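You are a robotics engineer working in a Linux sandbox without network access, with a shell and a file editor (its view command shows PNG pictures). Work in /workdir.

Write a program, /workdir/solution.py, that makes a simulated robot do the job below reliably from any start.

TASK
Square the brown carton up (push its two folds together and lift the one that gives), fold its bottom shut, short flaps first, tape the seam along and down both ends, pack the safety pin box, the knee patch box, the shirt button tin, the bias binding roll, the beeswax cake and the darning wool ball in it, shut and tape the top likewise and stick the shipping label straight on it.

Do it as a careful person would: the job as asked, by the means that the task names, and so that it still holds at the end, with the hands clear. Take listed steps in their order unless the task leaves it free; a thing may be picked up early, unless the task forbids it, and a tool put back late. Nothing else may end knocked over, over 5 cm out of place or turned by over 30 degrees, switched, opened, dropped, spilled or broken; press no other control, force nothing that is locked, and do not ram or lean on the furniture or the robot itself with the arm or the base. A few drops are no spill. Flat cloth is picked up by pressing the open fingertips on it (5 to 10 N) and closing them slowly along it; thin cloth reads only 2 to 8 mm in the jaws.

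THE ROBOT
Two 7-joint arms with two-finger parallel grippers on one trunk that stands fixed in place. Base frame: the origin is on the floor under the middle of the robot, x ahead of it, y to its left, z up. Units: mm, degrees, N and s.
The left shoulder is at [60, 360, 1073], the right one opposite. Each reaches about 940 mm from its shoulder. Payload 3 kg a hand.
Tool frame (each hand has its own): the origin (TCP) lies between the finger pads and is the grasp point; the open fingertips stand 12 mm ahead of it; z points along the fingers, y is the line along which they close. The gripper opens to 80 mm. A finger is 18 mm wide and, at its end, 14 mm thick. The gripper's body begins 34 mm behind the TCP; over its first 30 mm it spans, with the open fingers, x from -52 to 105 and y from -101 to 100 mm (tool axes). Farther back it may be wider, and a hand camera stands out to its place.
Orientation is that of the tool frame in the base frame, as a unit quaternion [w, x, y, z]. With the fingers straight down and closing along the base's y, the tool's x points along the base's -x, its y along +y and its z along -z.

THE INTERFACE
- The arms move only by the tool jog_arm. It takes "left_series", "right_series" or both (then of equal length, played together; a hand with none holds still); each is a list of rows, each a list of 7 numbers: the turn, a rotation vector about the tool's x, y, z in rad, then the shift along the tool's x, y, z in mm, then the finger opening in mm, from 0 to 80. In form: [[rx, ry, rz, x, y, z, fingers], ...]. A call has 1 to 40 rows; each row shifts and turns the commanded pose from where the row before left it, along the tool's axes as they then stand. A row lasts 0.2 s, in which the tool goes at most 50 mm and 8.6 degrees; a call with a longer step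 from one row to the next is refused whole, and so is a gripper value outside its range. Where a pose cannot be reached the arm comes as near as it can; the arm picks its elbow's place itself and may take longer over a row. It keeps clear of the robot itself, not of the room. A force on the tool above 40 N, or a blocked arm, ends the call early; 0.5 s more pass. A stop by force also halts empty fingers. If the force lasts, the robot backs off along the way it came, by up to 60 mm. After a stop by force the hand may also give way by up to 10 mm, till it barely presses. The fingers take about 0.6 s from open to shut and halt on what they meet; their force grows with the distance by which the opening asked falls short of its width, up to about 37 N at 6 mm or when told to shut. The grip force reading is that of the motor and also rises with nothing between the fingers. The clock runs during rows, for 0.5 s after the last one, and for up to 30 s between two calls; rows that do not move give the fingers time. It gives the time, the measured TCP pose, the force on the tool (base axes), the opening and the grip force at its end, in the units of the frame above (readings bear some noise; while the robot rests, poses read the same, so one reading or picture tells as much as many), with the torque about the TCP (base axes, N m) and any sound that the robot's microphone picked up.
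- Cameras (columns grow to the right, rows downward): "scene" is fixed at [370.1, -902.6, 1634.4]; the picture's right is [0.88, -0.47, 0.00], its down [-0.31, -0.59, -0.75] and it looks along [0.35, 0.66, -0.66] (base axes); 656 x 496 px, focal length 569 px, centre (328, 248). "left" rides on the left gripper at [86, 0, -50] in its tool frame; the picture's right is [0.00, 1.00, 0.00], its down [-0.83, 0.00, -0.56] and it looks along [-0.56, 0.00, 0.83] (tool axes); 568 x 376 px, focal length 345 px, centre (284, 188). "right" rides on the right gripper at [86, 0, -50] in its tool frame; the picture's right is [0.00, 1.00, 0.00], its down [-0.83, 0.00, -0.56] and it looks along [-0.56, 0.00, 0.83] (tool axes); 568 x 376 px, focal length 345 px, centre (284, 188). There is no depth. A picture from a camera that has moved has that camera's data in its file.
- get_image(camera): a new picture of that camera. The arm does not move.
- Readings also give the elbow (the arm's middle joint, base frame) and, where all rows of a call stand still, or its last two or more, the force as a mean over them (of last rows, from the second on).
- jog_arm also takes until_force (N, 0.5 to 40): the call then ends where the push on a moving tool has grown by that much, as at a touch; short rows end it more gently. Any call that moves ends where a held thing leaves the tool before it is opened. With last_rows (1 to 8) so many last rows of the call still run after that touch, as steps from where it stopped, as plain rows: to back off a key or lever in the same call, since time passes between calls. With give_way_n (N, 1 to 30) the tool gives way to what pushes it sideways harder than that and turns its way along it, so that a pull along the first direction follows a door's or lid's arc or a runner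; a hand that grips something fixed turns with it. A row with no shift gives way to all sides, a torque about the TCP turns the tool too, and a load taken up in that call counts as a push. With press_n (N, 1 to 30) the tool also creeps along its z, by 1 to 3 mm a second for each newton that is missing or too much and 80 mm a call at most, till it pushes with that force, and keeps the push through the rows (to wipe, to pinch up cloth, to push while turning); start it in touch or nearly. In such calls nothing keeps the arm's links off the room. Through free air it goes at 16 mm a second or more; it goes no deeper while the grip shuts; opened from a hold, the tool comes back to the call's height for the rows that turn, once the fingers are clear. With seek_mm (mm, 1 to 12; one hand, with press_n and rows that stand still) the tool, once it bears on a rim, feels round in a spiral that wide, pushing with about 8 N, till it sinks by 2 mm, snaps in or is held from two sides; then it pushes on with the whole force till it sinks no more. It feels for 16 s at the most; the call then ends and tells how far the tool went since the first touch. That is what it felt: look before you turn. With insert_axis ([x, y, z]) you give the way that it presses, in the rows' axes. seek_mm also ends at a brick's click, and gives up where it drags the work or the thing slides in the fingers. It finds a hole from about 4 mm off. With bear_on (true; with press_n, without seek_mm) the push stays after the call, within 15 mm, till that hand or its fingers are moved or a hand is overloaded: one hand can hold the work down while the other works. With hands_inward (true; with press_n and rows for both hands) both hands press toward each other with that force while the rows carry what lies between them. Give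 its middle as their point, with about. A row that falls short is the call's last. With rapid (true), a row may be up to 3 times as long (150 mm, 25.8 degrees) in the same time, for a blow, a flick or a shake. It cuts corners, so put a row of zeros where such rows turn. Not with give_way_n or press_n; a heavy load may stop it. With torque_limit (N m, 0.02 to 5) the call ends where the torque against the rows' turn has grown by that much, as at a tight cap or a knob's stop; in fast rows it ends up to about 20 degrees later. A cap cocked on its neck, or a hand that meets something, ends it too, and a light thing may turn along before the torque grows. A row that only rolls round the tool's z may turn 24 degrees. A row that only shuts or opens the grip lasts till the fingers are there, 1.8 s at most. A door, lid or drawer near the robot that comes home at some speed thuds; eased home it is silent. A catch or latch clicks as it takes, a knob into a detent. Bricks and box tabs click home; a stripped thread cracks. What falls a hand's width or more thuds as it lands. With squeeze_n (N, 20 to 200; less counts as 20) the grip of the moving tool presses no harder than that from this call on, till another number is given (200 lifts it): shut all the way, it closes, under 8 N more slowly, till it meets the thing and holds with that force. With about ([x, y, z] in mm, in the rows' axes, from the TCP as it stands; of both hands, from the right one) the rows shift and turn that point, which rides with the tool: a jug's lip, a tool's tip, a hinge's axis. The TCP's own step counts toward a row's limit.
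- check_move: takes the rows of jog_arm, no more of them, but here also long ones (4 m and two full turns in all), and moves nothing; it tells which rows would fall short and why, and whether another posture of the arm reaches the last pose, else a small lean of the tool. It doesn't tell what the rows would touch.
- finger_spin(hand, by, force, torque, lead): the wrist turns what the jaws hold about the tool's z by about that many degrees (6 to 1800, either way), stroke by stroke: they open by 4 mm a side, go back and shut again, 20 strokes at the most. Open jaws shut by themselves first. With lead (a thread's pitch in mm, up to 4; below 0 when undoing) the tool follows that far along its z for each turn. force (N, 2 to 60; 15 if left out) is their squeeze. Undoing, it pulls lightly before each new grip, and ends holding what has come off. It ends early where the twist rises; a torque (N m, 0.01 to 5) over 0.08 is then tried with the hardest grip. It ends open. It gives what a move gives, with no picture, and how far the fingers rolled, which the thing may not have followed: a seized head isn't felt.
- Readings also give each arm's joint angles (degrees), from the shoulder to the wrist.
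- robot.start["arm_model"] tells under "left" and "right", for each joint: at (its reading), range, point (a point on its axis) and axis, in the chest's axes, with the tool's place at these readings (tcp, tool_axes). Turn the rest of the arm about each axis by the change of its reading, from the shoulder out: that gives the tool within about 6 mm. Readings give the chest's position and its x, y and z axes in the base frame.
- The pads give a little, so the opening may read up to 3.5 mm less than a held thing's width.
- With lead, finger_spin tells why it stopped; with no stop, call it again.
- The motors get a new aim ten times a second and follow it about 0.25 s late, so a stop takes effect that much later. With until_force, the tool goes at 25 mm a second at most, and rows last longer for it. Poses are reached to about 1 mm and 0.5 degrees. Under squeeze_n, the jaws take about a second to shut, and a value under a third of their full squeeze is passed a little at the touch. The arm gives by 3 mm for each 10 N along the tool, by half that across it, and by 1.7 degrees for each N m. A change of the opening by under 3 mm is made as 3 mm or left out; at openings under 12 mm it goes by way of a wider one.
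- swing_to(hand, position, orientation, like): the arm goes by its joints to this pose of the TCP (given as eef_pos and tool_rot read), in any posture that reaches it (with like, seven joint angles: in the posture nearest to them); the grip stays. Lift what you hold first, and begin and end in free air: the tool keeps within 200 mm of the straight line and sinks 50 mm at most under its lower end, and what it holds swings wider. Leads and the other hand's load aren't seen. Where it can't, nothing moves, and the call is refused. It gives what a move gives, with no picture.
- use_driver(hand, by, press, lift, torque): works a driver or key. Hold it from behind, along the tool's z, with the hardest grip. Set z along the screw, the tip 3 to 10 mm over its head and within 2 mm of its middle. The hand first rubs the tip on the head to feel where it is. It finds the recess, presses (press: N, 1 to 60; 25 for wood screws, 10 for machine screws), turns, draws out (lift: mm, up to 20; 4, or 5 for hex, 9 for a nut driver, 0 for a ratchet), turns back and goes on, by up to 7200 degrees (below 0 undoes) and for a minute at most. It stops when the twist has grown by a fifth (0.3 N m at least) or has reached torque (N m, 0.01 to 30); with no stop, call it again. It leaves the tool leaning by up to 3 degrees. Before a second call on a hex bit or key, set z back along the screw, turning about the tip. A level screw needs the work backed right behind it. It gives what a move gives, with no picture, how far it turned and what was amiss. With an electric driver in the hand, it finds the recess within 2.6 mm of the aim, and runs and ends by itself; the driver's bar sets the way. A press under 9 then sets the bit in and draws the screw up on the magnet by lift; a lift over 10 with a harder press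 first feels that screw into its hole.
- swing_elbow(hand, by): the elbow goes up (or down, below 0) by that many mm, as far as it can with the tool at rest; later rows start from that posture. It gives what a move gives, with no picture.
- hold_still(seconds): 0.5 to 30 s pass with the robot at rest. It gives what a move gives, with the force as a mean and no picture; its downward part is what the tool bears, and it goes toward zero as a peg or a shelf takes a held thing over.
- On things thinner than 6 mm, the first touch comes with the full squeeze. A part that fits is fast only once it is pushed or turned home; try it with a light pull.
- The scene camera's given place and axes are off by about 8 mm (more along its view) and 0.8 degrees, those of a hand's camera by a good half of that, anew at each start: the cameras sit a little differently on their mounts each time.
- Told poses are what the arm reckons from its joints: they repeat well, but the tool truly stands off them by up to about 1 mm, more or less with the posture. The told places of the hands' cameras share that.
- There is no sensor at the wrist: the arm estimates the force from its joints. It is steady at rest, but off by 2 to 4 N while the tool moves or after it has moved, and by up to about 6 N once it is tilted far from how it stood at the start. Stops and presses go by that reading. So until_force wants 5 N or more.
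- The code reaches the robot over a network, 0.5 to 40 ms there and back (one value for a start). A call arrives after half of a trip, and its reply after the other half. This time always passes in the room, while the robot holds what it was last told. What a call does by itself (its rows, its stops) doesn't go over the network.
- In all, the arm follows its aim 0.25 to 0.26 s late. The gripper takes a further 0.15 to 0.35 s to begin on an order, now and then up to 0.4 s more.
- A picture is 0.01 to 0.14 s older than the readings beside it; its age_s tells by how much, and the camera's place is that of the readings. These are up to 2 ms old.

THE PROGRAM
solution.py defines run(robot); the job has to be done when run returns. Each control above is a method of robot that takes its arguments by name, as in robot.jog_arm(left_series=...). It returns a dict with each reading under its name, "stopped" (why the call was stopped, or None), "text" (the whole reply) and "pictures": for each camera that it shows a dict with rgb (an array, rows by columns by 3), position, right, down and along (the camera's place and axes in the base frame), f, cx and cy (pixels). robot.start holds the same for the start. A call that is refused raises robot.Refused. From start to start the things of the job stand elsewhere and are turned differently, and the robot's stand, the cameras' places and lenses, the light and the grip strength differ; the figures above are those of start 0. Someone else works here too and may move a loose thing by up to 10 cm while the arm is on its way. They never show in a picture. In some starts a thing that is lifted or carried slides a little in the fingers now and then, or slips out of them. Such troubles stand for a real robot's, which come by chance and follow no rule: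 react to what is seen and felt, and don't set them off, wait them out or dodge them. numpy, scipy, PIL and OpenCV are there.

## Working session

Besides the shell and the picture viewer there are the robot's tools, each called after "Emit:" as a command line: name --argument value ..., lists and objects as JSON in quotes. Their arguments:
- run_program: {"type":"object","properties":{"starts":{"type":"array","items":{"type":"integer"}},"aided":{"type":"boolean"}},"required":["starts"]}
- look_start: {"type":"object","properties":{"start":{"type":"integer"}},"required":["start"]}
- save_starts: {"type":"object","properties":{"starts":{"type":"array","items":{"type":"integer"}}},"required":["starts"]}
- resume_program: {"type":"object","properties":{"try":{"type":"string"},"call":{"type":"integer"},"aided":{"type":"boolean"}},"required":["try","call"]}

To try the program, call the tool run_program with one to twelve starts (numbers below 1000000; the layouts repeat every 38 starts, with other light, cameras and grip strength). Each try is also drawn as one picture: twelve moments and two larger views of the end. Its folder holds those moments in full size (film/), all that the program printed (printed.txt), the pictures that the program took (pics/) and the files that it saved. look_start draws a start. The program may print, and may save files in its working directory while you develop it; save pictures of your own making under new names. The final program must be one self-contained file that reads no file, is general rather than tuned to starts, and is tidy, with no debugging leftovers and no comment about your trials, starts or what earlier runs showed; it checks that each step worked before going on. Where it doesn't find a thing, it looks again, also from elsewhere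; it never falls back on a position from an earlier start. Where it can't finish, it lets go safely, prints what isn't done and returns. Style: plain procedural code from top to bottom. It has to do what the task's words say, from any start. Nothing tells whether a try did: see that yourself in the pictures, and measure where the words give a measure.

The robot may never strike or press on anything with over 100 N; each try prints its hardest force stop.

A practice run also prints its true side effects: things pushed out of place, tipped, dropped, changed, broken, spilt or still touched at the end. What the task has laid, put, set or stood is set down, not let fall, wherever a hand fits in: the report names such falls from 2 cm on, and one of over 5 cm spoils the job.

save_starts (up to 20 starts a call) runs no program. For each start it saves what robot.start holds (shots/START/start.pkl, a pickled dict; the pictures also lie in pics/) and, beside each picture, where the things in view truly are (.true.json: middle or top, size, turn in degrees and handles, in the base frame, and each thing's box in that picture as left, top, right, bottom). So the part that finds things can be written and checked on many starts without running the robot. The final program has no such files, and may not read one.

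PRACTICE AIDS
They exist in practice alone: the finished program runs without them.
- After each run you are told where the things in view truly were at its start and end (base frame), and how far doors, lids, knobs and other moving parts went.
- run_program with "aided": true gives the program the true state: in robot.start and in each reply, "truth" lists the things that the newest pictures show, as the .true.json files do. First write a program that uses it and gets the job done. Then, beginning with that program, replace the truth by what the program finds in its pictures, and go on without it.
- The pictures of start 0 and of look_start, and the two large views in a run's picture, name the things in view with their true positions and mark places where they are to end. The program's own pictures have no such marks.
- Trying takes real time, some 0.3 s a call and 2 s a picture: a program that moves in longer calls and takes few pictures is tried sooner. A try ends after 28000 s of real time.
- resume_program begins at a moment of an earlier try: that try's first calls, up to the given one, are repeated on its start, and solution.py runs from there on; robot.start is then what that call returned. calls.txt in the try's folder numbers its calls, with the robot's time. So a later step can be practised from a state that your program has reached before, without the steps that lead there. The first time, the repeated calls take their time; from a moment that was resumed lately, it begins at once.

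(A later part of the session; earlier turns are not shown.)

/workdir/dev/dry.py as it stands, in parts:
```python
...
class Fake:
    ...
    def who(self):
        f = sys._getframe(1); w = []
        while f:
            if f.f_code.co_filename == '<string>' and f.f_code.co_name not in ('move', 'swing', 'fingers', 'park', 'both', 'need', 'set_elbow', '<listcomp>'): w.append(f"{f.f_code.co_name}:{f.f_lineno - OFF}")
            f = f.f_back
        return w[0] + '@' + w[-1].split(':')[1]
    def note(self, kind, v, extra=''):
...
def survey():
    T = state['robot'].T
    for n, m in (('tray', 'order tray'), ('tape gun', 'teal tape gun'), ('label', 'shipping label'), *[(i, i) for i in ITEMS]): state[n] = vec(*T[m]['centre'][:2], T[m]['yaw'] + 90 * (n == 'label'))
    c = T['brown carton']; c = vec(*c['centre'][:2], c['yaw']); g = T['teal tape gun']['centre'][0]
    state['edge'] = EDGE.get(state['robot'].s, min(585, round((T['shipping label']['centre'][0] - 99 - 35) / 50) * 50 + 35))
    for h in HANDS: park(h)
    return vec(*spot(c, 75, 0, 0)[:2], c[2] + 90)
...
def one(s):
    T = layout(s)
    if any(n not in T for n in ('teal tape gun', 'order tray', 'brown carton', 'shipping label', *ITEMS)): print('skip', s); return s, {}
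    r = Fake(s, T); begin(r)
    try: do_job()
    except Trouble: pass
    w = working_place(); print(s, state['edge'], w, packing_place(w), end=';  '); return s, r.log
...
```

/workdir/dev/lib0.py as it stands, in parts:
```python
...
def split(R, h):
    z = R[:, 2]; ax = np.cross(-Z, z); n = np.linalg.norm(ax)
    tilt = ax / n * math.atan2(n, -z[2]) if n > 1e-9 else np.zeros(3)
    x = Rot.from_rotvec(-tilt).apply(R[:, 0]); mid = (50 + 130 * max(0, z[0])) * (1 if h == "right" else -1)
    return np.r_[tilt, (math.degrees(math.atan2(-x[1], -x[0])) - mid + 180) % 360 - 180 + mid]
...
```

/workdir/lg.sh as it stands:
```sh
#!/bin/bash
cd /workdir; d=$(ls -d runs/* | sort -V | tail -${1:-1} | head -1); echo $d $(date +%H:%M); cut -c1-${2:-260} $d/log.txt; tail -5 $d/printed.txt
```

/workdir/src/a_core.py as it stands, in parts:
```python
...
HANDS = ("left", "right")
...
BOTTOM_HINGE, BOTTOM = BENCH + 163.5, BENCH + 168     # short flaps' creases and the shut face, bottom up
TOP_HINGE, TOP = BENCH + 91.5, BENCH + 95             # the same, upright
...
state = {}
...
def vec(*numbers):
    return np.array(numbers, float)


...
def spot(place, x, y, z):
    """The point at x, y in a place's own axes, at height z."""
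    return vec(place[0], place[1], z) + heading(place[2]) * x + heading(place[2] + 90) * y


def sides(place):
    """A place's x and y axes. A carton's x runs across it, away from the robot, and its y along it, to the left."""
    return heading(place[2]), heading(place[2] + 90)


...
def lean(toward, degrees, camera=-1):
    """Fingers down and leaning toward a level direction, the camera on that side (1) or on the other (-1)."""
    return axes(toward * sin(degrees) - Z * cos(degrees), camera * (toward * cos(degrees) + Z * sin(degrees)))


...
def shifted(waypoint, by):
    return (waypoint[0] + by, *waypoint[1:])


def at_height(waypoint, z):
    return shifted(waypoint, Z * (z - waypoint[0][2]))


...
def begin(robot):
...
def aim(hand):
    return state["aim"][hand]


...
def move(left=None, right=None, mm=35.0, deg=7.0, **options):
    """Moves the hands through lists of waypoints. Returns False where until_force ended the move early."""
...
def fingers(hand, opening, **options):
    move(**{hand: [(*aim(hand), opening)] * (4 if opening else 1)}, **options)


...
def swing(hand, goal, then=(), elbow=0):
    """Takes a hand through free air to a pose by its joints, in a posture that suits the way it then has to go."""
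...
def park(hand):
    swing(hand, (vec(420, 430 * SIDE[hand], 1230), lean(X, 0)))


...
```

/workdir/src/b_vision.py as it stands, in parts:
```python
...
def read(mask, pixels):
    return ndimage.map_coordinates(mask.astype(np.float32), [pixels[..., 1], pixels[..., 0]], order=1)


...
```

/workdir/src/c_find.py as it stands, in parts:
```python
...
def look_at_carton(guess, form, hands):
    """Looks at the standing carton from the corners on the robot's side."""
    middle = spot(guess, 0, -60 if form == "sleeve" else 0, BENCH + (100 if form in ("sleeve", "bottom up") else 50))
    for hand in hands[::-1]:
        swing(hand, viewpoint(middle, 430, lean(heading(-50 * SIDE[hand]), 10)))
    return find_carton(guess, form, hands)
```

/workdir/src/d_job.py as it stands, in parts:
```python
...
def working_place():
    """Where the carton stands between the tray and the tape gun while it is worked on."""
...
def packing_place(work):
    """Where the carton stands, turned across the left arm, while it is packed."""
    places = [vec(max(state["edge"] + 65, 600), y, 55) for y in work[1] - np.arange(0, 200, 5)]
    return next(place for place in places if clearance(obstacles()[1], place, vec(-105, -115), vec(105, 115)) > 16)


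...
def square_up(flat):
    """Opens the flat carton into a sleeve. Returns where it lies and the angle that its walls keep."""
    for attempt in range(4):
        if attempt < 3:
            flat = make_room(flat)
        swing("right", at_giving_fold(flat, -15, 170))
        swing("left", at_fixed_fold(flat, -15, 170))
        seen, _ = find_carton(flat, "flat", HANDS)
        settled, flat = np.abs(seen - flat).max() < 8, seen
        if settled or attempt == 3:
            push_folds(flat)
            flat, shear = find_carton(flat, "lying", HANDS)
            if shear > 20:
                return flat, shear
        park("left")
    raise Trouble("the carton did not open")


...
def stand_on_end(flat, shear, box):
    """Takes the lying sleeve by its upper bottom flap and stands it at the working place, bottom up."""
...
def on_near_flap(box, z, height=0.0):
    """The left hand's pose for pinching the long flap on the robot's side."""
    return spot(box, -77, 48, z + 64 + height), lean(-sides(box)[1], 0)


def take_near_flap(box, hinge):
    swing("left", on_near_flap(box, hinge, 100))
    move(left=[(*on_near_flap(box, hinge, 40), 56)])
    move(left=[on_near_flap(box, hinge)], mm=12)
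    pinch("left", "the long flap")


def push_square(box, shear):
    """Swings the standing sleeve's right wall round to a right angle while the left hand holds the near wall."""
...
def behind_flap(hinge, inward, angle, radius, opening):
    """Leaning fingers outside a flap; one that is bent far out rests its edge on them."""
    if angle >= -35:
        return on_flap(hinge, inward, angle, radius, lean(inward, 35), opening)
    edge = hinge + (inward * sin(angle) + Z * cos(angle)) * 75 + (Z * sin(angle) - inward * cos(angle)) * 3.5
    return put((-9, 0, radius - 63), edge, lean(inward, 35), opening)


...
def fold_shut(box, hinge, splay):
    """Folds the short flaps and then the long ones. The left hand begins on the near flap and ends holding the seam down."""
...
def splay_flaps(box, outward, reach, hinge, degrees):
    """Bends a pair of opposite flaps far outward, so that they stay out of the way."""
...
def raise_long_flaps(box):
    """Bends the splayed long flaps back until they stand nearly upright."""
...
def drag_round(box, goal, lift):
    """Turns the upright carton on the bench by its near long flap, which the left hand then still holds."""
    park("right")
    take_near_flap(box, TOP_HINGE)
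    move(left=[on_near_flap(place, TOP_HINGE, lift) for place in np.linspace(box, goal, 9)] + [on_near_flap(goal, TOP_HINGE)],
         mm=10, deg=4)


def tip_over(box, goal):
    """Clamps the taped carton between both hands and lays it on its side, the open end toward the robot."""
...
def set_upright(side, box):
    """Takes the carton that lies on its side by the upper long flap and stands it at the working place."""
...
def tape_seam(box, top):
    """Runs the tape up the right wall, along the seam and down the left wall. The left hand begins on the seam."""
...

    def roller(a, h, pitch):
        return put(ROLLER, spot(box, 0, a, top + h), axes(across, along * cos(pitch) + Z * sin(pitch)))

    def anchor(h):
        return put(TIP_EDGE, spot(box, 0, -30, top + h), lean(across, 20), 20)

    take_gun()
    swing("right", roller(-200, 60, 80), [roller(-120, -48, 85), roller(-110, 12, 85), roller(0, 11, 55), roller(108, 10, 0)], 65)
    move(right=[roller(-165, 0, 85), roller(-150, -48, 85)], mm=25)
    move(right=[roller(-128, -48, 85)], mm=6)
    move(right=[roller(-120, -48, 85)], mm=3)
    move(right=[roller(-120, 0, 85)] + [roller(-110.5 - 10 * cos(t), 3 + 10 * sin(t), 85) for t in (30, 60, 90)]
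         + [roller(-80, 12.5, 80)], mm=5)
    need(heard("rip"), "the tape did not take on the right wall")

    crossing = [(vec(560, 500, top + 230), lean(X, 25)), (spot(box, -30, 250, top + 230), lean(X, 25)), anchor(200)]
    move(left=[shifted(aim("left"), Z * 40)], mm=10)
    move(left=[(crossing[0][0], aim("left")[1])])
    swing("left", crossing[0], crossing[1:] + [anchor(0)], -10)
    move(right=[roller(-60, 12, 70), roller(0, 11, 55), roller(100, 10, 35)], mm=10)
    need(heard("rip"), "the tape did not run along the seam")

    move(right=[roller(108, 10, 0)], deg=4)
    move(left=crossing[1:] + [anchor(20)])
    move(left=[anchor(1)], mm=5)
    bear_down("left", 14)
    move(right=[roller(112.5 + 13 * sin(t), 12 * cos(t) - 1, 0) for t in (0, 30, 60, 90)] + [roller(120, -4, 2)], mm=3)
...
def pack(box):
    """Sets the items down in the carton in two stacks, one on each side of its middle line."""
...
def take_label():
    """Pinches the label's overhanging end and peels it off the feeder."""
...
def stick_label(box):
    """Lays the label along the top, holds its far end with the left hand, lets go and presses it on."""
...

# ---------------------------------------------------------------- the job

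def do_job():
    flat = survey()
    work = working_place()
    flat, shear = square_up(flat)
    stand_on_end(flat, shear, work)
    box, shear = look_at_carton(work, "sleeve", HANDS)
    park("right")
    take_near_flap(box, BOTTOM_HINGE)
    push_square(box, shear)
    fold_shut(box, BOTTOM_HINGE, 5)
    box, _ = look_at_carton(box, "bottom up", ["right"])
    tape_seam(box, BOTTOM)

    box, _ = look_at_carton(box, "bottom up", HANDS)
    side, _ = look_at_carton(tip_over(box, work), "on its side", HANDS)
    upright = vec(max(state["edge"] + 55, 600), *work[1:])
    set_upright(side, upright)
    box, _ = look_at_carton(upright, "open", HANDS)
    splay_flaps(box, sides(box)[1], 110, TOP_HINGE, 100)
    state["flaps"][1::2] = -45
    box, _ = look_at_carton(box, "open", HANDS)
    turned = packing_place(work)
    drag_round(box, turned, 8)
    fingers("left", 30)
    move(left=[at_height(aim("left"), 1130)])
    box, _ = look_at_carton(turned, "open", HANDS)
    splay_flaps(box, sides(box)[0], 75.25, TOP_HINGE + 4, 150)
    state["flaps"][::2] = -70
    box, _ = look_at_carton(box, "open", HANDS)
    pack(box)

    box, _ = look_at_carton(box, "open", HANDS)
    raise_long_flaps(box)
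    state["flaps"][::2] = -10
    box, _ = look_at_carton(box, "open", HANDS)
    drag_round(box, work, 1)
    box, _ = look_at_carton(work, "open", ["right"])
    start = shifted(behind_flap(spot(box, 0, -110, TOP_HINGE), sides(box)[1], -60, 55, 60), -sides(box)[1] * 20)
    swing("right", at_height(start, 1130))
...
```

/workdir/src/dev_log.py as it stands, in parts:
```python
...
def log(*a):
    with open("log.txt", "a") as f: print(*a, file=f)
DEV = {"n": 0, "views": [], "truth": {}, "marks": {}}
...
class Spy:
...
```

```bash
cd /workdir; python3 - <<'E'
import re
p='src/d_job.py'; s=open(p).read()
s=s.replace("roller(0, 11, 55), roller(108, 10, 0)], 65)","roller(0, 11, 55), roller(108, 10, 0)], 20)")
s=s.replace('crossing[1:] + [anchor(0)], -10)','crossing[1:] + [anchor(0)], -30)')
s=s.replace("spot(box, 0, -30, top + h), lean(across, 20), 20)","spot(box, 0, 15, top + h), lean(across, 0), 20)")
open(p,'w').write(s)
E
export OMP_NUM_THREADS=1; python3 dev/dry.py "[0,1,5,9,8,34]" 12 2>&1 | grep "tape_seam" | cut -c1-200;  python3 dev/dry.py "[34]" -100 tape_seam 2>&1 | head -30 | cut -c1-200
```

```text
tape_seam:371@499         REACH l    -115 [ 39.  42.  -1.  28.   1. 110.  36.]  1: [34]
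tape_seam:371@499         arms          4 fore1/fore2  1: [34]
tape_seam:372@499         arms         -3 fore1/fore2  1: [34]
tape_seam:374@499         arms         -3 fore1/fore2  1: [34]
tape_seam:375@499         arms         -4 fore1/fore2  1: [34]
tape_seam:377@499         arms         -3 fore1/fore2  1: [34]
tape_seam:378@499         arms         -1 fore1/fore2  1: [34]
tape_seam:379@499         REACH l   -1364 [-12.  46.  99.   7. -90. 129.  -1.]  1: [34]
tape_seam:379@499         arms        -21 fore0/fore2  1: [34]
tape_seam:379@499         slack l       2 j4 [ 38.  52.  -2.   7.  -1. 118.  34.]  1: [34]
   tape_seam:355@499 swing r [ 592. -298. 1296.] [  52.  -37.  -39.  137. -138.   32.  -71.] -30
   tape_seam:356@499 r [ 594. -264. 1188.] q[  60.  -31.  -45.  146. -149.   45.  -51.] e-25
   tape_seam:357@499 r [ 595. -242. 1188.] q[  62.  -29.  -43.  145. -146.   47.  -51.] e-22
   tape_seam:358@499 r [ 595. -234. 1188.] q[  63.  -28.  -43.  144. -145.   48.  -51.] e-22
   tape_seam:359@499 r [ 598. -178. 1249.] q[  64.  -26.  -36.  137. -132.   46.  -65.] e-18
   tape_seam:364@499 l [ 621.  -22. 1103.] q[ 22.  18.  10.  92.  11.  63. -66.] e-4
   tape_seam:365@499 l [ 560.  500. 1278.] q[  -5.   -2.  -16.   90.   13.   98. -113.] e-1
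   tape_seam:366@499 swing l [ 560.  500. 1278.] [ 26. -27. -35. 118. -13.  60.  -6.] -21
   tape_seam:367@499 r [ 615.  134. 1190.] q[  72.   19.  -25.  100. -104.   54. -110.] e8
   tape_seam:370@499 r [ 619.  194. 1090.] q[  73.   35.  -23.   90. -100.   56. -139.] e13
   tape_seam:371@499 l [ 609.  -85. 1080.] q[40. 29. -2. 76.  1. 75. 35.] e1
   tape_seam:372@499 l [ 609.  -85. 1061.] q[40. 30. -2. 78.  1. 72. 35.] e1
   tape_seam:374@499 r [ 619.  205. 1082.] q[  72.   38.  -22.   88.  -99.   56. -138.] e14
   tape_seam:375@499 r [ 618.  184. 1089.] q[  72.   34.  -23.   93. -102.   56. -118.] e13
   tape_seam:377@499 r [ 618.  187. 1089.] q[  72.   34.  -23.   92. -101.   56. -119.] e13
   tape_seam:378@499 l [ 609.  -85. 1080.] q[40. 29. -2. 76.  1. 75. 35.] e1
   tape_seam:379@499 l [ 560.  500. 1278.] q[-25.  47. 105.   7. -90. 129. -11.] e79
   tape_seam:381@499 r [ 616.  155. 1131.] q[  72.   27.  -24.   98. -104.   55. -104.] e11
   tape_seam:385@499 r [ 618.  179. 1180.] q[  72.   27.  -23.   91.  -99.   54. -113.] e10
   tape_seam:386@499 r [ 595. -235. 1303.] q[  60.  -34.  -38.  135. -131.   39.  -85.] e-26
   tape_seam:355@530 swing r [ 592. -298. 1223.] [  56.  -37.  -45.  144. -149.   39.  -61.] -30
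   tape_seam:356@530 r [ 594. -264. 1115.] q[  67.  -25.  -53.  150. -156.   53.  -41.] e-21
   tape_seam:357@530 r [ 595. -242. 1115.] q[  69.  -23.  -52.  149. -153.   55.  -41.] e-19
   tape_seam:358@530 r [ 595. -234. 1115.] q[  70.  -22.  -51.  148. -152.   55.  -41.] e-18
   tape_seam:359@530 r [ 598. -178. 1176.] q[  71.  -22.  -44.  142. -140.   53.  -55.] e-17
   tape_seam:364@530 l [ 621.  -22. 1031.] q[ 16.  22.  18.  98.   8.  54. -66.] e-7
   tape_seam:365@530 l [ 560.  500. 1205.] q[ -14.   -4.   -7.  103.   13.   87. -115.] e-1
   tape_seam:366@530 swing l [ 560.  500. 1205.] [ -5. -21. -11. 129.   4.  48. -18.] -5
   tape_seam:367@530 r [ 615.  134. 1117.] q[  79.   26.  -32.  102. -104.   53. -101.] e14
   tape_seam:370@530 r [ 619.  194. 1017.] q[  77.   44.  -29.   90.  -98.   54. -132.] e20
```

```bash
cd /workdir; python3 - <<'E'
import re
p='src/d_job.py'; s=open(p).read()
s=s.replace("""    crossing = [(vec(560, 500, top + 230), lean(X, 25)), (spot(box, -30, 250, top + 230), lean(X, 25)), anchor(200)]
""","""    crossing = [(vec(560, 500, top + 230), lean(X, 25)), (spot(box, -30, 250, top + 230), lean(X, 25)),
                (spot(box, -20, 40, top + 190), lean(X, 25)), anchor(70)]
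""")
open(p,'w').write(s)
E
export OMP_NUM_THREADS=1; python3 dev/dry.py "[0,1,5,9,8,34]" 12 2>&1 | grep "tape_seam" | cut -c1-200
```

```text
tape_seam:372@500         arms          6 fore1/fore2  1: [34]
tape_seam:373@500         arms         -1 fore1/fore2  1: [34]
tape_seam:375@500         arms         -1 fore1/fore2  1: [34]
tape_seam:376@500         arms         -2 fore1/fore2  1: [34]
tape_seam:378@500         arms         -2 fore1/fore2  1: [34]
tape_seam:379@500         arms          0 fore1/fore2  1: [34]
```

```bash
cd /workdir; python3 - <<'E'
p='src/d_job.py'; s=open(p).read()
i=s.index("# ---------------------------------------------------------------- the job")
s=s[:i]+'''# ---------------------------------------------------------------- the job

def find_things():
    state["box"] = survey()
    state["work"] = working_place()


def open_sleeve():
    flat, shear = square_up(state["box"])
    stand_on_end(flat, shear, state["work"])


def fold_bottom():
    box, shear = look_at_carton(state["work"], "sleeve", HANDS)
    park("right")
    take_near_flap(box, BOTTOM_HINGE)
    push_square(box, shear)
    fold_shut(box, BOTTOM_HINGE, 5)
    state["box"], _ = look_at_carton(box, "bottom up", ["right"])


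def tape_bottom():
    tape_seam(state["box"], BOTTOM)


def turn_over():
    box, _ = look_at_carton(state["box"], "bottom up", HANDS)
    side, _ = look_at_carton(tip_over(box, state["work"]), "on its side", HANDS)
    state["box"] = vec(max(state["edge"] + 55, 600), *state["work"][1:])
    set_upright(side, state["box"])


def open_top():
    box, _ = look_at_carton(state["box"], "open", HANDS)
    splay_flaps(box, sides(box)[1], 110, TOP_HINGE, 100)
    state["flaps"][1::2] = -45
    box, _ = look_at_carton(box, "open", HANDS)
    turned = packing_place(state["work"])
    drag_round(box, turned, 8)
    fingers("left", 30)
    move(left=[at_height(aim("left"), 1130)])
    box, _ = look_at_carton(turned, "open", HANDS)
    splay_flaps(box, sides(box)[0], 75.25, TOP_HINGE + 4, 150)
    state["flaps"][::2] = -70
    state["box"], _ = look_at_carton(box, "open", HANDS)


def pack_items():
    pack(state["box"])


def fold_top():
    box, _ = look_at_carton(state["box"], "open", HANDS)
    raise_long_flaps(box)
    state["flaps"][::2] = -10
    box, _ = look_at_carton(box, "open", HANDS)
    drag_round(box, state["work"], 1)
    box, _ = look_at_carton(state["work"], "open", ["right"])
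    start = shifted(behind_flap(spot(box, 0, -110, TOP_HINGE), sides(box)[1], -60, 55, 60), -sides(box)[1] * 20)
    swing("right", at_height(start, 1130))
    move(right=[start])
    fold_shut(box, TOP_HINGE, 55)
    state["box"], _ = look_at_carton(box, "shut", ["right"])


def tape_top():
    tape_seam(state["box"], TOP)


def label_top():
    box, _ = look_at_carton(state["box"], "shut", HANDS)
    park("left")
    take_label()
    stick_label(box)
    look_at_carton(box, "shut", HANDS)
    for hand in HANDS:
        park(hand)


STEPS = [("finding the things", find_things), ("squaring the carton up", open_sleeve), ("folding the bottom", fold_bottom),
         ("taping the bottom", tape_bottom), ("turning the carton over", turn_over), ("opening the top", open_top),
         ("packing", pack_items), ("folding the top", fold_top), ("taping the top", tape_top), ("labelling", label_top)]
'''
open(p,'w').write(s)
p='dev/dry.py'; s=open(p).read()
s=s.replace("try: do_job()","try: [step() for _, step in STEPS]")
s=s.replace("return w[0] + '@' + w[-1].split(':')[1]","return w[0] + '@' + w[-1].split(':')[0][:8]")
open(p,'w').write(s)
E
cat > src/dev_run.py <<'E'
def run(robot):
    import base64, time
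    robot = Spy(robot); first = 0
    if RESUME:
        first, saved, DEV["n"], DEV["truth"] = pickle.loads(base64.b64decode(RESUME))
        state.update(saved, robot=robot, reading=robot.start); state["aim"] = saved["aim"]
    else: begin(robot)
    try:
        for i, (what, step) in enumerate(STEPS):
            if i < first or i > LAST: continue
            pickle.dump((i, {k: v for k, v in state.items() if k not in ("robot", "reading")}, DEV["n"], DEV["truth"]), open(f"step{i}.pkl", "wb"))
            log(f"==== {i} {what} call {DEV['n']} cpu {time.process_time():.0f}", np.round(state.get("box", 0), 1)); step()
        print("ALL DONE")
    except (Trouble, robot.Refused) as t:
        import traceback; log("TROUBLE", t, [f"{f.name}:{f.lineno}" for f in traceback.extract_tb(t.__traceback__)][1:-1]); print("TROUBLE in", what, t)
        for c in ("scene", "left", "right"): robot.get_image(camera=c)
    pickle.dump(DEV["truth"], open("truth.pkl", "wb"))
_fit_carton = fit_carton
def fit_carton(place, form, views, calibrate=False):
    out = _fit_carton(place, form, views, calibrate); log("   fit", form, np.round(place, 1), "->", np.round(out[0], 1), f"shear {out[1]:.1f} share {out[2]:.2f}", np.round(state["flaps"]) if form == "open" else ""); return out
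_find_in = find_in
def find_in(name, views, near, within):
    out = _find_in(name, views, near, within); t = DEV["truth"].get({"tray": "order tray", "tape gun": "teal tape gun", "label": "shipping label"}.get(name, name))
    log("   find", name, None if out is None else np.round(out, 1), state["share"], "true", t and (t["centre"], t["yaw"])); return out
E
cat > mk.sh <<'E'
#!/bin/bash
# usage: mk.sh [LAST] [RUNDIR STEP]
cd /workdir
python3 - "$@" <<'P'
import sys, base64, pickle
a = sys.argv[1:]; last = int(a[0]) if a else 99; res = None
if len(a) > 1:
    raw = open(f"runs/{a[1]}/step{a[2]}.pkl", "rb").read(); res = base64.b64encode(raw).decode(); print("resume", a[1], "call", pickle.loads(raw)[2])
open("src/dev_cfg.py", "w").write(f"\nLAST = {last}\nRESUME = {res!r}\n")
P
./b.sh a_core.py b_vision.py c_find.py d_job.py dev_log.py dev_cfg.py dev_run.py
E
chmod +x mk.sh; ./mk.sh; head -5 runs/064_start8/calls.txt; tail -3 runs/064_start8/calls.txt; tail -3 runs/064_start8/log.txt | cut -c1-200
```

```text
built
1 3.8 s jog_arm
2 3.8 s get_image
3 3.8 s get_image
4 3.8 s get_image
5 4.8 s jog_arm
344 699.2 s get_image
345 699.2 s get_image
346 699.3 s get_image
   label away [('brown carton', [717.0, 15.0, 927.0], -89.0, 90), ('shipping label', [642.0, 16.0, 975.0], 1.0, 0)]
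[343]  t=699 |l 639,79,1020.8 e=1.4/0.2 F=0.8,2.0,-0.9 g=40.2 |r 644,-113,1034.1 e=1.5/0.3 F=3.2,0.6,-1.9 g=16.5
   label free [('brown carton', [717.0, 15.0, 927.0], -89.0, 90), ('shipping label', [642.0, 16.0, 975.0], 1.0, 0)]
```

Emit:
run_program --starts '[8]' --aided true

```text
start 8: the program ran to its end; ended at 142 s after 73 calls; force stops 0; side effects: kit box left bottom is still touched; kit box front bottom is still touched; picture: runs/067_start8/film.png
truly, at the start (base frame, mm): brown carton middle [655.0, 56.0, 882.0], turned -54.0 degrees; safety pin box middle [681.0, 374.0, 896.0], turned -27.0 degrees; brown carton inside top [623.0, 33.0, 958.0], turned -54.0 degrees; knee patch box middle [760.0, 327.0, 898.0], turned -35.0 degrees; shirt button tin middle [839.0, 280.0, 897.0], turned -27.0 degrees; bias binding roll middle [728.0, 453.0, 899.0], turned -35.0 degrees; beeswax cake middle [807.0, 406.0, 896.0], turned -27.0 degrees; darning wool ball middle [886.0, 359.0, 901.0], turned -35.0 degrees; shipping label middle [669.0, -505.0, 955.0], turned -89.0 degrees; brown carton back bottom flap middle [675.0, -115.0, 891.0], turned to 0.0 degrees (shut 90.0, open 0.0); brown carton front bottom flap middle [587.0, 7.0, 882.0], turned to 0.0 degrees (shut 90.0, open 0.0); brown carton left bottom flap middle [570.0, 37.0, 888.0], turned to 0.0 degrees (shut 90.0, open 0.0); brown carton back wall middle [743.0, -65.0, 891.0], turned to 178.0 degrees (shut 90.0, open 0.0); brown carton left wall middle [635.0, 84.0, 888.0], turned to 2.0 degrees (shut 90.0, open 0.0); teal tape gun middle [729.0, -338.0, 909.0], turned 7.0 degrees; brown carton back top flap middle [811.0, -16.0, 891.0], turned to 0.0 degrees (shut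 90.0, open 0.0)
truly, at the end (base frame, mm): brown carton middle [550.0, -10.0, 1001.0], turned -64.0 degrees; safety pin box middle [681.0, 374.0, 896.0], turned -27.0 degrees; brown carton inside top [619.0, 24.0, 1041.0], turned -64.0 degrees; knee patch box middle [760.0, 327.0, 898.0], turned -35.0 degrees; shirt button tin middle [839.0, 280.0, 897.0], turned -27.0 degrees; bias binding roll middle [728.0, 453.0, 899.0], turned -35.0 degrees; beeswax cake middle [807.0, 406.0, 896.0], turned -27.0 degrees; darning wool ball middle [886.0, 359.0, 901.0], turned -35.0 degrees; shipping label middle [669.0, -505.0, 955.0], turned -89.0 degrees; brown carton left bottom flap middle [552.0, 34.0, 1081.0], turned to 2.7 degrees (shut 90.0, open 0.0); brown carton front bottom flap middle [548.0, -10.0, 1085.0], turned to -1.7 degrees (shut 90.0, open 0.0); brown carton left wall middle [554.0, 35.0, 1001.0], turned to 15.0 degrees (shut 90.0, open 0.0); brown carton back bottom flap middle [651.0, -121.0, 1086.0], turned to -1.2 degrees (shut 90.0, open 0.0); brown carton left top flap middle [559.0, 38.0, 921.0], turned to -8.3 degrees (shut 90.0, open 0.0); brown carton front top flap middle [556.0, -7.0, 918.0], turned to 10.1 degrees (shut 90.0, open 0.0); brown carton back wall middle [651.0, -122.0, 1002.0], turned to 164.9 degrees (shut 90.0, open 0.0)
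truly, parts that move: brown carton back bottom flap turns from 90 (shut) to 0 (open) degrees: 0 at the start, -10.7 to 0 on the way, -1.2 at the end; brown carton front bottom flap turns from 90 (shut) to 0 (open) degrees: 0 at the start, -1.7 to 0.2 on the way, -1.7 at the end; brown carton left bottom flap turns from 90 (shut) to 0 (open) degrees: 0 at the start, 0 to 2.7 on the way, 2.7 at the end; brown carton back wall turns from 90 (shut) to 0 (open) degrees: 178 at the start, 118.5 to 178 on the way, 164.9 at the end; brown carton left wall turns from 90 (shut) to 0 (open) degrees: 2 at the start, 2 to 61.5 on the way, 15 at the end; brown carton back top flap turns from 90 (shut) to 0 (open) degrees: 0 at the start, 0 to 0 on the way, 0 at the end; brown carton left top flap turns from 90 (shut) to 0 (open) degrees: 0 at the start, -8.3 to 0 on the way, -8.3 at the end; brown carton front top flap turns from 90 (shut) to 0 (open) degrees: 0 at the start, -0.9 to 10.1 on the way, 10.1 at the end
TROUBLE in folding the bottom the fingers did not get the long flap
```

```bash
cd /workdir; ./lg.sh 1 200 | tail -70
```

```text
[22] survey:550 photo right C[655, 56, 882]/-54/0 BWk=178 
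[23] survey:549 swi t=50 |r 702,-213,1146.3 F=-0.3,0.6,-1.2 g=80.0 q=11,17,-1,86,11,76,-82 C[655, 56, 882]/-54/0 BWk=178 
[24] survey:550 photo right C[655, 56, 882]/-54/0 BWk=178 
[25] survey:549 swi t=54 |r 551,-14,1177.3 F=0.0,-1.3,-1.3 g=80.0 q=33,7,2,94,-0,79,35 C[655, 56, 882]/-54/0 BWk=178 
[26] survey:550 photo right C[655, 56, 882]/-54/0 BWk=178 
[27] park:273 swi t=56 |r 420,-430,1230.2 F=0.2,1.4,-0.4 g=80.0 q=-11,-34,-0,128,-0,86,-11 C[655, 56, 882]/-54/0 
   fit flat [701.9 -13.5  35.5] -> [699.9  -4.2  35.7] shear 2.0 share 0.87 
   find tape gun [ 730.2 -337.     6.3] [0.78, 0.61, 0.49] true ([729.0, -338.0, 909.0], 7.0)
   find label [ 6.689e+02 -5.044e+02  6.000e-01] [0.98, 0.98, 0.36] true ([669.0, -505.0, 955.0], -89.0)
   find tray [784.1 365.5 -30.8] [0.99, 0.99, 0.43] true ([784.0, 367.0, 887.0], -31.0)
   find safety pin box [682.1 373.4 -27.2] [1.0, 1.0, 0.38] true ([681.0, 374.0, 896.0], -27.0)
   find knee patch box [760.9 326.  -34.9] [0.97, 0.97, 0.97] true ([760.0, 327.0, 898.0], -35.0)
   find shirt button tin [839.6 279.4   0. ] [0.92, 0.0, 0.0] true ([839.0, 280.0, 897.0], -27.0)
   find bias binding roll [729.4 452.4   0. ] [1.0, 0.15, 0.13] true ([728.0, 453.0, 899.0], -35.0)
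   find beeswax cake [808.6 405.1 -27.6] [0.97, 0.02, 0.0] true ([807.0, 406.0, 896.0], -27.0)
   find darning wool ball [887.8 358.4   0. ] [1.0, 0.15, 0.0] true ([886.0, 359.0, 901.0], -35.0)
==== 1 squaring the carton up call 27 cpu 7 [699.9  -4.2  35.7]
[28] make_room:648 swi t=62 |r 700,-4,1068.8 F=-0.8,-0.4,-1.1 g=80.0 q=28,36,1,67,-0,77,12 C[655, 56, 882]/-54/0 BWk=178 
[29] make_room:649 jog t=64 |r 700,-4,914.1 F=0.2,-0.4,-0.8 g=80.0 C[655, 56, 882]/-54/0 BWk=178 
[30] make_room:650 jog t=65 |r 700,-4,904.8 F=-4.3,-1.4,12.4 g=80.0 C[655, 56, 882]/-54/0 BWk=178 
[31] make_room:651 jog t=70 |r 659,-29,904.9 F=4.7,1.5,11.1 g=79.8 C[649, 46, 882]/-79/0 BWk=178 
[32] make_room:652 jog t=72 |r 656,-30,1068.8 F=-0.4,0.7,-2.6 g=80.0 C[648, 45, 882]/-79/0 BWk=178 
[33] square_up:686 swi t=76 |r 656,-238,1063.4 F=-0.4,0.4,-0.9 g=80.0 q=13,12,0,104,-6,65,-74 C[648, 45, 882]/-79/0 BWk=178 
[34] square_up:687 swi t=78 |l 656,180,1060.3 F=-1.6,2.0,-0.6 g=80.0 q=13,12,2,105,8,61,-79 C[648, 45, 882]/-79/0 BWk=178 
[35] find_carton:576 photo left C[648, 45, 882]/-79/0 BWk=178 
[36] find_carton:576 photo right C[648, 45, 882]/-79/0 BWk=178 
   fit flat [656. -30.   0.] -> [662.8 -28.9  10.5] shear 1.8 share 0.85 
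[37] park:273 swi t=81 |l 420,430,1230.2 F=0.8,1.3,-0.2 g=80.0 q=-11,-34,-0,128,0,86,-11 C[648, 45, 882]/-79/0 BWk=178 
[38] square_up:686 swi t=83 |r 700,-233,1063.3 F=-0.4,0.1,-1.5 g=80.0 q=12,19,1,94,-7,68,-85 C[648, 45, 882]/-79/0 BWk=178 
[39] square_up:687 swi t=85 |l 625,178,1060.1 F=-1.2,0.8,-1.0 g=80.0 q=10,6,7,113,8,57,-67 C[648, 45, 882]/-79/0 BWk=178 
[40] find_carton:576 photo left C[648, 45, 882]/-79/0 BWk=178 
[41] find_carton:576 photo right C[648, 45, 882]/-79/0 BWk=178 
   fit flat [662.8 -28.9  10.5] -> [663.1 -29.1  10.6] shear 2.1 share 0.83 
[42] push_folds:671 jog t=87 |l 625,175,931.0 F=-0.9,0.7,1.2 g=40.0 |r 700,-230,932.9 F=-0.6,0.2,-2.1 g=40.0 C[648, 45, 882]/-79/0 
[43] push_folds:672 jog t=88 |l 625,174,893.8 F=0.5,1.1,0.1 g=40.0 |r 700,-228,894.5 F=0.0,0.4,-0.6 g=40.0 C[648, 45, 882]/-79/0 
[44] push_folds:673 jog t=90 |l 628,163,893.4 F=-1.1,7.2,0.7 g=40.0 |r 699,-219,903.4 F=0.9,-6.6,-2.3 g=40.0 C[649, 45, 884]/-79/1 BWk=178 
[45] push_folds:674 jog t=92 |l 629,163,893.3 F=-4.3,20.3,3.3 g=40.0 |r 698,-218,904.2 F=3.1,-19.1,-1.2 g=40.0 C[649, 45, 882]/-80/0 BWk=174 LW=6 RW=6 
[46] push_folds:675 jog t=94 |l 627,166,893.4 F=-0.1,6.0,0.5 g=40.0 |r 697,-213,936.4 F=1.2,-4.4,-2.3 g=40.0 C[648, 47, 890]/-79/4 BWk=172 LW=8 RW=8 
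[47] push_folds:676 jog t=103 |l 642,86,898.1 F=0.3,2.7,-0.4 g=40.0 |r 700,-225,1015.8 F=0.1,-0.8,-2.0 g=40.0 C[663, -35, 882]/-79/0 BWk=118 LW=62 RW=62 
[48] push_folds:676 jog t=105 |l 632,137,898.2 F=0.2,1.9,-0.8 g=40.0 |r 697,-212,982.2 F=-0.4,-0.6,-1.5 g=40.0 C[653, 15, 882]/-79/0 BWk=137 LW=43 RW=43 
[49] push_folds:677 jog t=107 |l 632,137,898.0 F=-0.1,1.7,-0.9 g=40.0 |r 702,-237,982.3 F=0.4,0.1,-2.3 g=40.0 C[653, 15, 882]/-79/0 LW=37 RW=37 
[50] push_folds:678 jog t=109 |l 624,178,1091.3 F=0.0,0.5,-0.1 g=40.0 |r 704,-248,1113.2 F=0.9,0.7,-2.3 g=40.0 C[653, 15, 882]/-79/0 BWk=143 LW=37 RW=37 
[51] find_carton:576 photo left C[653, 15, 882]/-79/0 BWk=143 LW=37 RW=37 
[52] find_carton:576 photo right C[653, 15, 882]/-79/0 BWk=143 LW=37 RW=37 
   fit lying [663.1 -29.1  10.6] -> [668.4 -57.9  10.3] shear 36.3 share 0.74 
[53] park:273 swi t=112 |l 420,430,1229.9 F=-0.2,0.8,-1.5 g=40.0 q=-10,-35,-1,128,-0,86,-11 C[653, 15, 882]/-79/0 BWk=143 RW=37 
[54] stand_on_end:719 swi t=116 |r 508,-72,1123.3 F=0.7,-1.4,-1.9 g=40.0 q=31,-18,2,142,-39,22,-35 C[653, 15, 882]/-79/0 BWk=143 LW=37 RW=37 
[55] stand_on_end:720 jog t=117 |r 514,-71,993.9 F=0.5,0.5,-1.2 g=60.0 C[653, 15, 882]/-79/0 BWk=143 LW=37 RW=37 
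[56] stand_on_end:721 jog t=118 |r 559,-63,976.8 F=-0.2,1.3,-3.0 g=60.0 C[653, 15, 882]/-79/0 BWk=143 LW=37 RW=37 
[57] pinch:706 jog t=120 |r 559,-63,977.2 F=0.5,0.8,-2.3 g=3.5 C[635, 42, 920]/-80/20 BBFk=-11 BWk=178 
[58] stand_on_end:723 jog t=125 |r 637,-69,1130.9 F=-0.4,-0.1,-1.7 g=3.2 C[534, -15, 1025]/-85/93 BWk=144 LW=36 RW=36 
[59] stand_on_end:724 jog t=126 |r 637,-69,1110.9 F=0.6,0.1,-0.3 g=3.2 C[534, -15, 1006]/-85/93 BWk=144 LW=36 RW=36 
[60] stand_on_end:725 jog t=128 |r 637,-69,1110.9 F=0.6,0.1,0.3 g=30.2 C[528, -17, 1001]/-85/90 BWk=144 LW=36 RW=36 
[61] stand_on_end:726 jog t=129 |r 637,-69,1210.7 F=0.2,0.1,-1.5 g=30.2 C[528, -17, 1001]/-85/90 BWk=144 LW=36 RW=36 
==== 2 folding the bottom call 61 cpu 11 [699.9  -4.2  35.7]
[62] look_at_carton:589 swi t=131 |r 490,-229,1254.0 F=0.5,0.4,-0.2 g=30.2 q=14,-25,0,119,6,77,-36 C[528, -17, 1001]/-85/90 BWk=144 RW=36 
[63] look_at_carton:589 swi t=133 |l 490,88,1253.8 F=-0.8,1.4,-0.1 g=40.0 q=31,-15,0,111,3,75,-19 C[528, -17, 1001]/-85/90 BWk=144 LW=36 RW=36 
[64] find_carton:576 photo left C[528, -17, 1001]/-85/90 BWk=144 LW=36 RW=36 
[65] find_carton:576 photo right C[528, -17, 1001]/-85/90 BWk=144 LW=36 RW=36 
   fit sleeve [618.  -10.    4.8] -> [606.4 -10.3   4.3] shear 36.5 share 0.76 
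[66] park:273 swi t=135 |r 420,-430,1230.3 F=0.4,-0.5,-2.0 g=30.2 q=-11,-34,-0,128,0,86,-11 C[528, -17, 1001]/-85/90 LW=36 
[67] take_near_flap:735 swi t=137 |l 526,31,1207.8 F=-0.8,1.0,-0.5 g=40.0 q=34,1,2,97,0,82,-51 C[528, -17, 1001]/-85/90 BWk=144 LW=36 
[68] take_near_flap:736 jog t=139 |l 526,32,1147.7 F=-0.9,1.4,-1.0 g=56.0 C[528, -17, 1001]/-85/90 LW=36 
[69] take_near_flap:737 jog t=140 |l 528,32,1126.4 F=-2.8,3.8,31.3 g=56.0 C[532, -16, 1002]/-85/90 LW=36 
[70] pinch:706 jog t=141 |l 528,29,1127.3 F=2.9,-4.2,32.0 g=9.5 C[550, -10, 1001]/-64/90 BWk=165 FTF=10 LTF=-8 LW=15 
TROUBLE the fingers did not get the long flap ['fold_bottom:1092', 'take_near_flap:738', 'pinch:707']
[71] run:1223 photo scene C[550, -10, 1001]/-64/90 BWk=165 FTF=10 LTF=-8 LW=15 
[72] run:1223 photo left C[550, -10, 1001]/-64/90 BWk=165 FTF=10 LTF=-8 LW=15 
[73] run:1223 photo right C[550, -10, 1001]/-64/90 BWk=165 FTF=10 LTF=-8 LW=15 
TROUBLE in folding the bottom the fingers did not get the long flap
```

```bash
cd /workdir; python3 - <<'E'
p='src/d_job.py'; s=open(p).read()
s=s.replace("return spot(box, -77, 48, z + 64 + height), lean(-sides(box)[1], 0)","return spot(box, -77, 15, z + 64 + height), lean(-sides(box)[1], 0)")
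s=s.replace("move(left=[(*on_near_flap(box, hinge, 40), 56)])","move(left=[(*on_near_flap(box, hinge, 40), 44 if hinge == BOTTOM_HINGE else 64)])")
s=s.replace("if shear > 20:","if shear > 24:")
open(p,'w').write(s)
E
./mk.sh 99 067_start8 2; grep -n "48" dev/e3[0-9].py | head
```

```text
resume 067_start8 call 61
built
dev/e30.py:1:RESUME = ("041_start8", 148)
dev/e33.py:7:    items = {"safety pin box": (681, 374, -27, 44, 22), "knee patch box": (760, 327, -35, 48, 26), "shirt button tin": (839, 280, -10, 50, 24),
dev/e34.py:1:RESUME = ("041_start8", 148)
dev/e34.py:17:        move(left=[(out(1, way[-1])[0] * (1, 1, 0) + Z * 1090,)], right=[(out(-1, way[-1])[0] * (1, 1, 0) + Z * 1090,), (vec(400, -480, 1200), DOWN)]); see()
dev/e34.py:28:    items = {"safety pin box": (681, 374, -27, 44, 22), "knee patch box": (760, 327, -35, 48, 26), "shirt button tin": (839, 280, -10, 50, 24),
dev/e36.py:1:RESUME = ("048_start8", 211)
dev/e36.py:17:    move(right=[N(p) for p in range(-45, 6, 10)] + [W(-15, 48, 47)], mm=6); carton()
dev/e37.py:33:    move(right=[N(p) for p in range(-45, 6, 10)] + [W(-15, 48, 47)], mm=6); carton()
```

Emit:
resume_program --try "067_start8" --call 61 --aided true

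```text
start 8: the program ran to its end; ended at 174 s after 23 calls; force stops 1, the hardest at 44 N; side effects: kit box back bottom is still touched; kit box right bottom is still touched; kit box front bottom is still touched; picture: runs/068_start8/film.png
truly, at the start (base frame, mm): brown carton middle [655.0, 56.0, 882.0], turned -54.0 degrees; safety pin box middle [681.0, 374.0, 896.0], turned -27.0 degrees; brown carton inside top [623.0, 33.0, 958.0], turned -54.0 degrees; knee patch box middle [760.0, 327.0, 898.0], turned -35.0 degrees; shirt button tin middle [839.0, 280.0, 897.0], turned -27.0 degrees; bias binding roll middle [728.0, 453.0, 899.0], turned -35.0 degrees; beeswax cake middle [807.0, 406.0, 896.0], turned -27.0 degrees; darning wool ball middle [886.0, 359.0, 901.0], turned -35.0 degrees; shipping label middle [669.0, -505.0, 955.0], turned -89.0 degrees; brown carton back bottom flap middle [675.0, -115.0, 891.0], turned to 0.0 degrees (shut 90.0, open 0.0); brown carton front bottom flap middle [587.0, 7.0, 882.0], turned to 0.0 degrees (shut 90.0, open 0.0); brown carton left bottom flap middle [570.0, 37.0, 888.0], turned to 0.0 degrees (shut 90.0, open 0.0); brown carton back wall middle [743.0, -65.0, 891.0], turned to 178.0 degrees (shut 90.0, open 0.0); brown carton left wall middle [635.0, 84.0, 888.0], turned to 2.0 degrees (shut 90.0, open 0.0); teal tape gun middle [729.0, -338.0, 909.0], turned 7.0 degrees; brown carton back top flap middle [811.0, -16.0, 891.0], turned to 0.0 degrees (shut 90.0, open 0.0)
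truly, at the end (base frame, mm): brown carton middle [512.0, -22.0, 1002.0], turned -66.0 degrees; safety pin box middle [681.0, 374.0, 896.0], turned -27.0 degrees; brown carton inside top [583.0, 9.0, 1041.0], turned -66.0 degrees; knee patch box middle [760.0, 327.0, 898.0], turned -35.0 degrees; shirt button tin middle [839.0, 280.0, 897.0], turned -27.0 degrees; bias binding roll middle [728.0, 453.0, 899.0], turned -35.0 degrees; beeswax cake middle [807.0, 406.0, 896.0], turned -27.0 degrees; darning wool ball middle [886.0, 359.0, 901.0], turned -35.0 degrees; shipping label middle [669.0, -505.0, 955.0], turned -89.0 degrees; brown carton back bottom flap middle [658.0, 44.0, 1085.0], turned to -8.6 degrees (shut 90.0, open 0.0); brown carton right bottom flap middle [613.0, -58.0, 1049.0], turned to 82.2 degrees (shut 90.0, open 0.0); brown carton back wall middle [653.0, 41.0, 1001.0], turned to 89.9 degrees (shut 90.0, open 0.0); brown carton front bottom flap middle [519.0, -19.0, 1085.0], turned to 10.1 degrees (shut 90.0, open 0.0); brown carton right wall middle [628.0, -93.0, 1002.0], turned to 90.1 degrees (shut 90.0, open 0.0); brown carton left bottom flap middle [552.0, 78.0, 1054.0], turned to 73.3 degrees (shut 90.0, open 0.0); brown carton back top flap middle [649.0, 39.0, 918.0], turned to 5.1 degrees (shut 90.0, open 0.0)
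truly, parts that move: brown carton back bottom flap turns from 90 (shut) to 0 (open) degrees: 0 at the start, -10.7 to 0 on the way, -8.6 at the end; brown carton front bottom flap turns from 90 (shut) to 0 (open) degrees: 0 at the start, -18.1 to 10.1 on the way, 10.1 at the end; brown carton left bottom flap turns from 90 (shut) to 0 (open) degrees: 0 at the start, 0 to 88.3 on the way, 73.3 at the end; brown carton back wall turns from 90 (shut) to 0 (open) degrees: 178 at the start, 89.9 to 178 on the way, 89.9 at the end; brown carton left wall turns from 90 (shut) to 0 (open) degrees: 2 at the start, 2 to 87.7 on the way, 87.7 at the end; brown carton back top flap turns from 90 (shut) to 0 (open) degrees: 0 at the start, -0.9 to 5.1 on the way, 5.1 at the end; brown carton left top flap turns from 90 (shut) to 0 (open) degrees: 0 at the start, -1.4 to 0 on the way, -1.4 at the end; brown carton front top flap turns from 90 (shut) to 0 (open) degrees: 0 at the start, 0 to 2.4 on the way, 1.4 at the end
TROUBLE in folding the bottom a move was stopped: stopped in row 17 (right hand): the force on the tool passed its limit at 44 N (the readings are from after the stop); the commanded pose is now the measured one
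```

```bash
cd /workdir; ./lg.sh 1 200 | tail -90
```

```text
runs/068_start8 02:17
==== 2 folding the bottom call 61 cpu 0 [699.9  -4.2  35.7]
[62] look_at_carton:589 swi t=131 |r 490,-228,1253.4 F=0.8,0.0,-0.1 g=30.2 q=13,-25,1,120,6,77,-36 C[528, -17, 1001]/-85/90 BWk=144 LW=36 
[63] look_at_carton:589 swi t=133 |l 490,88,1253.1 F=-0.6,1.5,-0.2 g=40.0 q=30,-15,1,111,4,75,-20 C[528, -17, 1001]/-85/90 BWk=144 LW=36 
[64] find_carton:576 photo left C[528, -17, 1001]/-85/90 BWk=144 LW=36 RW=36 
[65] find_carton:576 photo right C[528, -17, 1001]/-85/90 BWk=144 LW=36 RW=36 
   fit sleeve [618.  -10.    4.8] -> [606.5 -10.6   4.3] shear 36.5 share 0.76 
[66] park:273 swi t=136 |r 420,-430,1230.1 F=0.7,-0.2,-2.4 g=30.2 q=-10,-34,-1,128,-0,86,-11 C[528, -17, 1001]/-85/90 LW=36 
[67] take_near_flap:735 swi t=137 |l 528,-2,1207.9 F=-1.0,1.1,-0.7 g=40.0 q=34,6,4,91,-0,83,-48 C[528, -17, 1001]/-85/90 BWk=144 LW=36 RW=36 
[68] take_near_flap:736 jog t=138 |l 529,-1,1147.2 F=-1.0,0.9,-0.7 g=44.0 C[528, -17, 1001]/-85/90 BWk=144 LW=36 
[69] take_near_flap:737 jog t=140 |l 528,-1,1107.4 F=-0.4,1.3,-0.1 g=44.0 C[528, -17, 1001]/-85/90 LW=36 
[70] pinch:706 jog t=141 |l 528,-1,1107.4 F=-0.3,1.4,-0.2 g=3.2 C[530, -16, 1002]/-86/90 LW=36 
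[71] push_square:750 swi t=143 |r 555,-211,1205.9 F=0.0,0.3,-1.0 g=30.2 q=15,-8,2,108,-0,80,-24 C[530, -16, 1002]/-86/90 LW=35 
[72] push_square:751 jog t=144 |r 570,-199,1110.0 F=0.5,0.4,-2.2 g=60.2 C[529, -16, 1002]/-86/90 BWk=145 LW=35 RW=35 
[73] push_square:752 jog t=149 |r 616,-137,1106.1 F=1.0,0.0,-1.4 g=60.2 C[530, -16, 1002]/-85/90 RBF=5 
[74] fold_shut:810 jog t=152 |r 614,-106,1066.8 F=1.6,2.7,12.9 g=60.2 C[530, -16, 1002]/-85/90 RBF=70 
[75] fold_shut:812 jog t=154 |l 528,-1,1107.6 F=-0.1,1.2,0.7 g=30.2 |r 614,-106,1066.5 F=1.7,2.7,12.2 g=60.2 C[526, -16, 1002]/-83/90 BWk=93 RBF=71 RW=87 
[76] fold_shut:815 jog t=158 |l 628,85,1113.1 F=0.2,1.8,-0.5 g=80.0 |r 614,-106,1066.5 F=1.5,1.9,12.1 g=60.2 C[525, -16, 1002]/-83/90 BWk=93 LW=87 RBF=71 RW=87 
[77] fold_shut:816 jog t=164 |l 632,-5,1070.9 F=1.7,11.2,13.8 g=79.2 C[524, -19, 1001]/-83/90 FBF=-18 LBF=81 RBF=80 
[78] fold_shut:818 jog t=166 |l 630,-10,1065.7 F=1.4,1.1,6.0 g=80.0 |r 618,-170,1092.3 F=2.1,1.8,-0.4 g=60.2 C[518, -18, 1000]/-87/87 FBF=-12 
[79] fold_shut:819 jog t=168 |l 630,-9,1065.3 F=1.5,0.1,5.3 g=80.0 |r 529,-113,1103.3 F=1.5,0.8,-0.3 g=50.2 C[519, -18, 1000]/-87/87 FBF=-11 
[80] pinch:706 jog t=170 |l 632,-8,1065.2 F=6.4,2.3,5.4 g=80.0 |r 528,-114,1103.4 F=-2.8,0.1,1.4 g=5.2 C[511, -18, 1001]/-76/90 FBF=-6 LBF=85 RBF=84 
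[81] fold_shut:821 jog t=174 |l 644,0,1064.3 F=10.5,5.4,-1.0 g=79.8 |r 561,-107,1099.7 F=-8.3,-3.5,6.5 g=15.0 <stopped in row 17 (right hand): the force on the tool passed its limit at 44 N (the readi
TROUBLE a move was stopped: stopped in row 17 (right hand): the force on the tool passed its limit at 44 N (the readings are from after the stop); the commanded pose is now the measured one ['fold_bot
[82] run:1223 photo scene C[513, -22, 1002]/-66/90 BBFk=-9 BTFk=5 FBF=10 LBF=73 RBF=82 
[83] run:1223 photo left C[512, -22, 1002]/-66/90 BBFk=-9 BTFk=5 FBF=10 LBF=73 RBF=82 
[84] run:1223 photo right C[512, -22, 1002]/-66/90 BBFk=-9 BTFk=5 FBF=10 LBF=73 RBF=82 
TROUBLE in folding the bottom a move was stopped: stopped in row 17 (right hand): the force on the tool passed its limit at 44 N (the readings are from after the stop); the commanded pose is now the measured one
```

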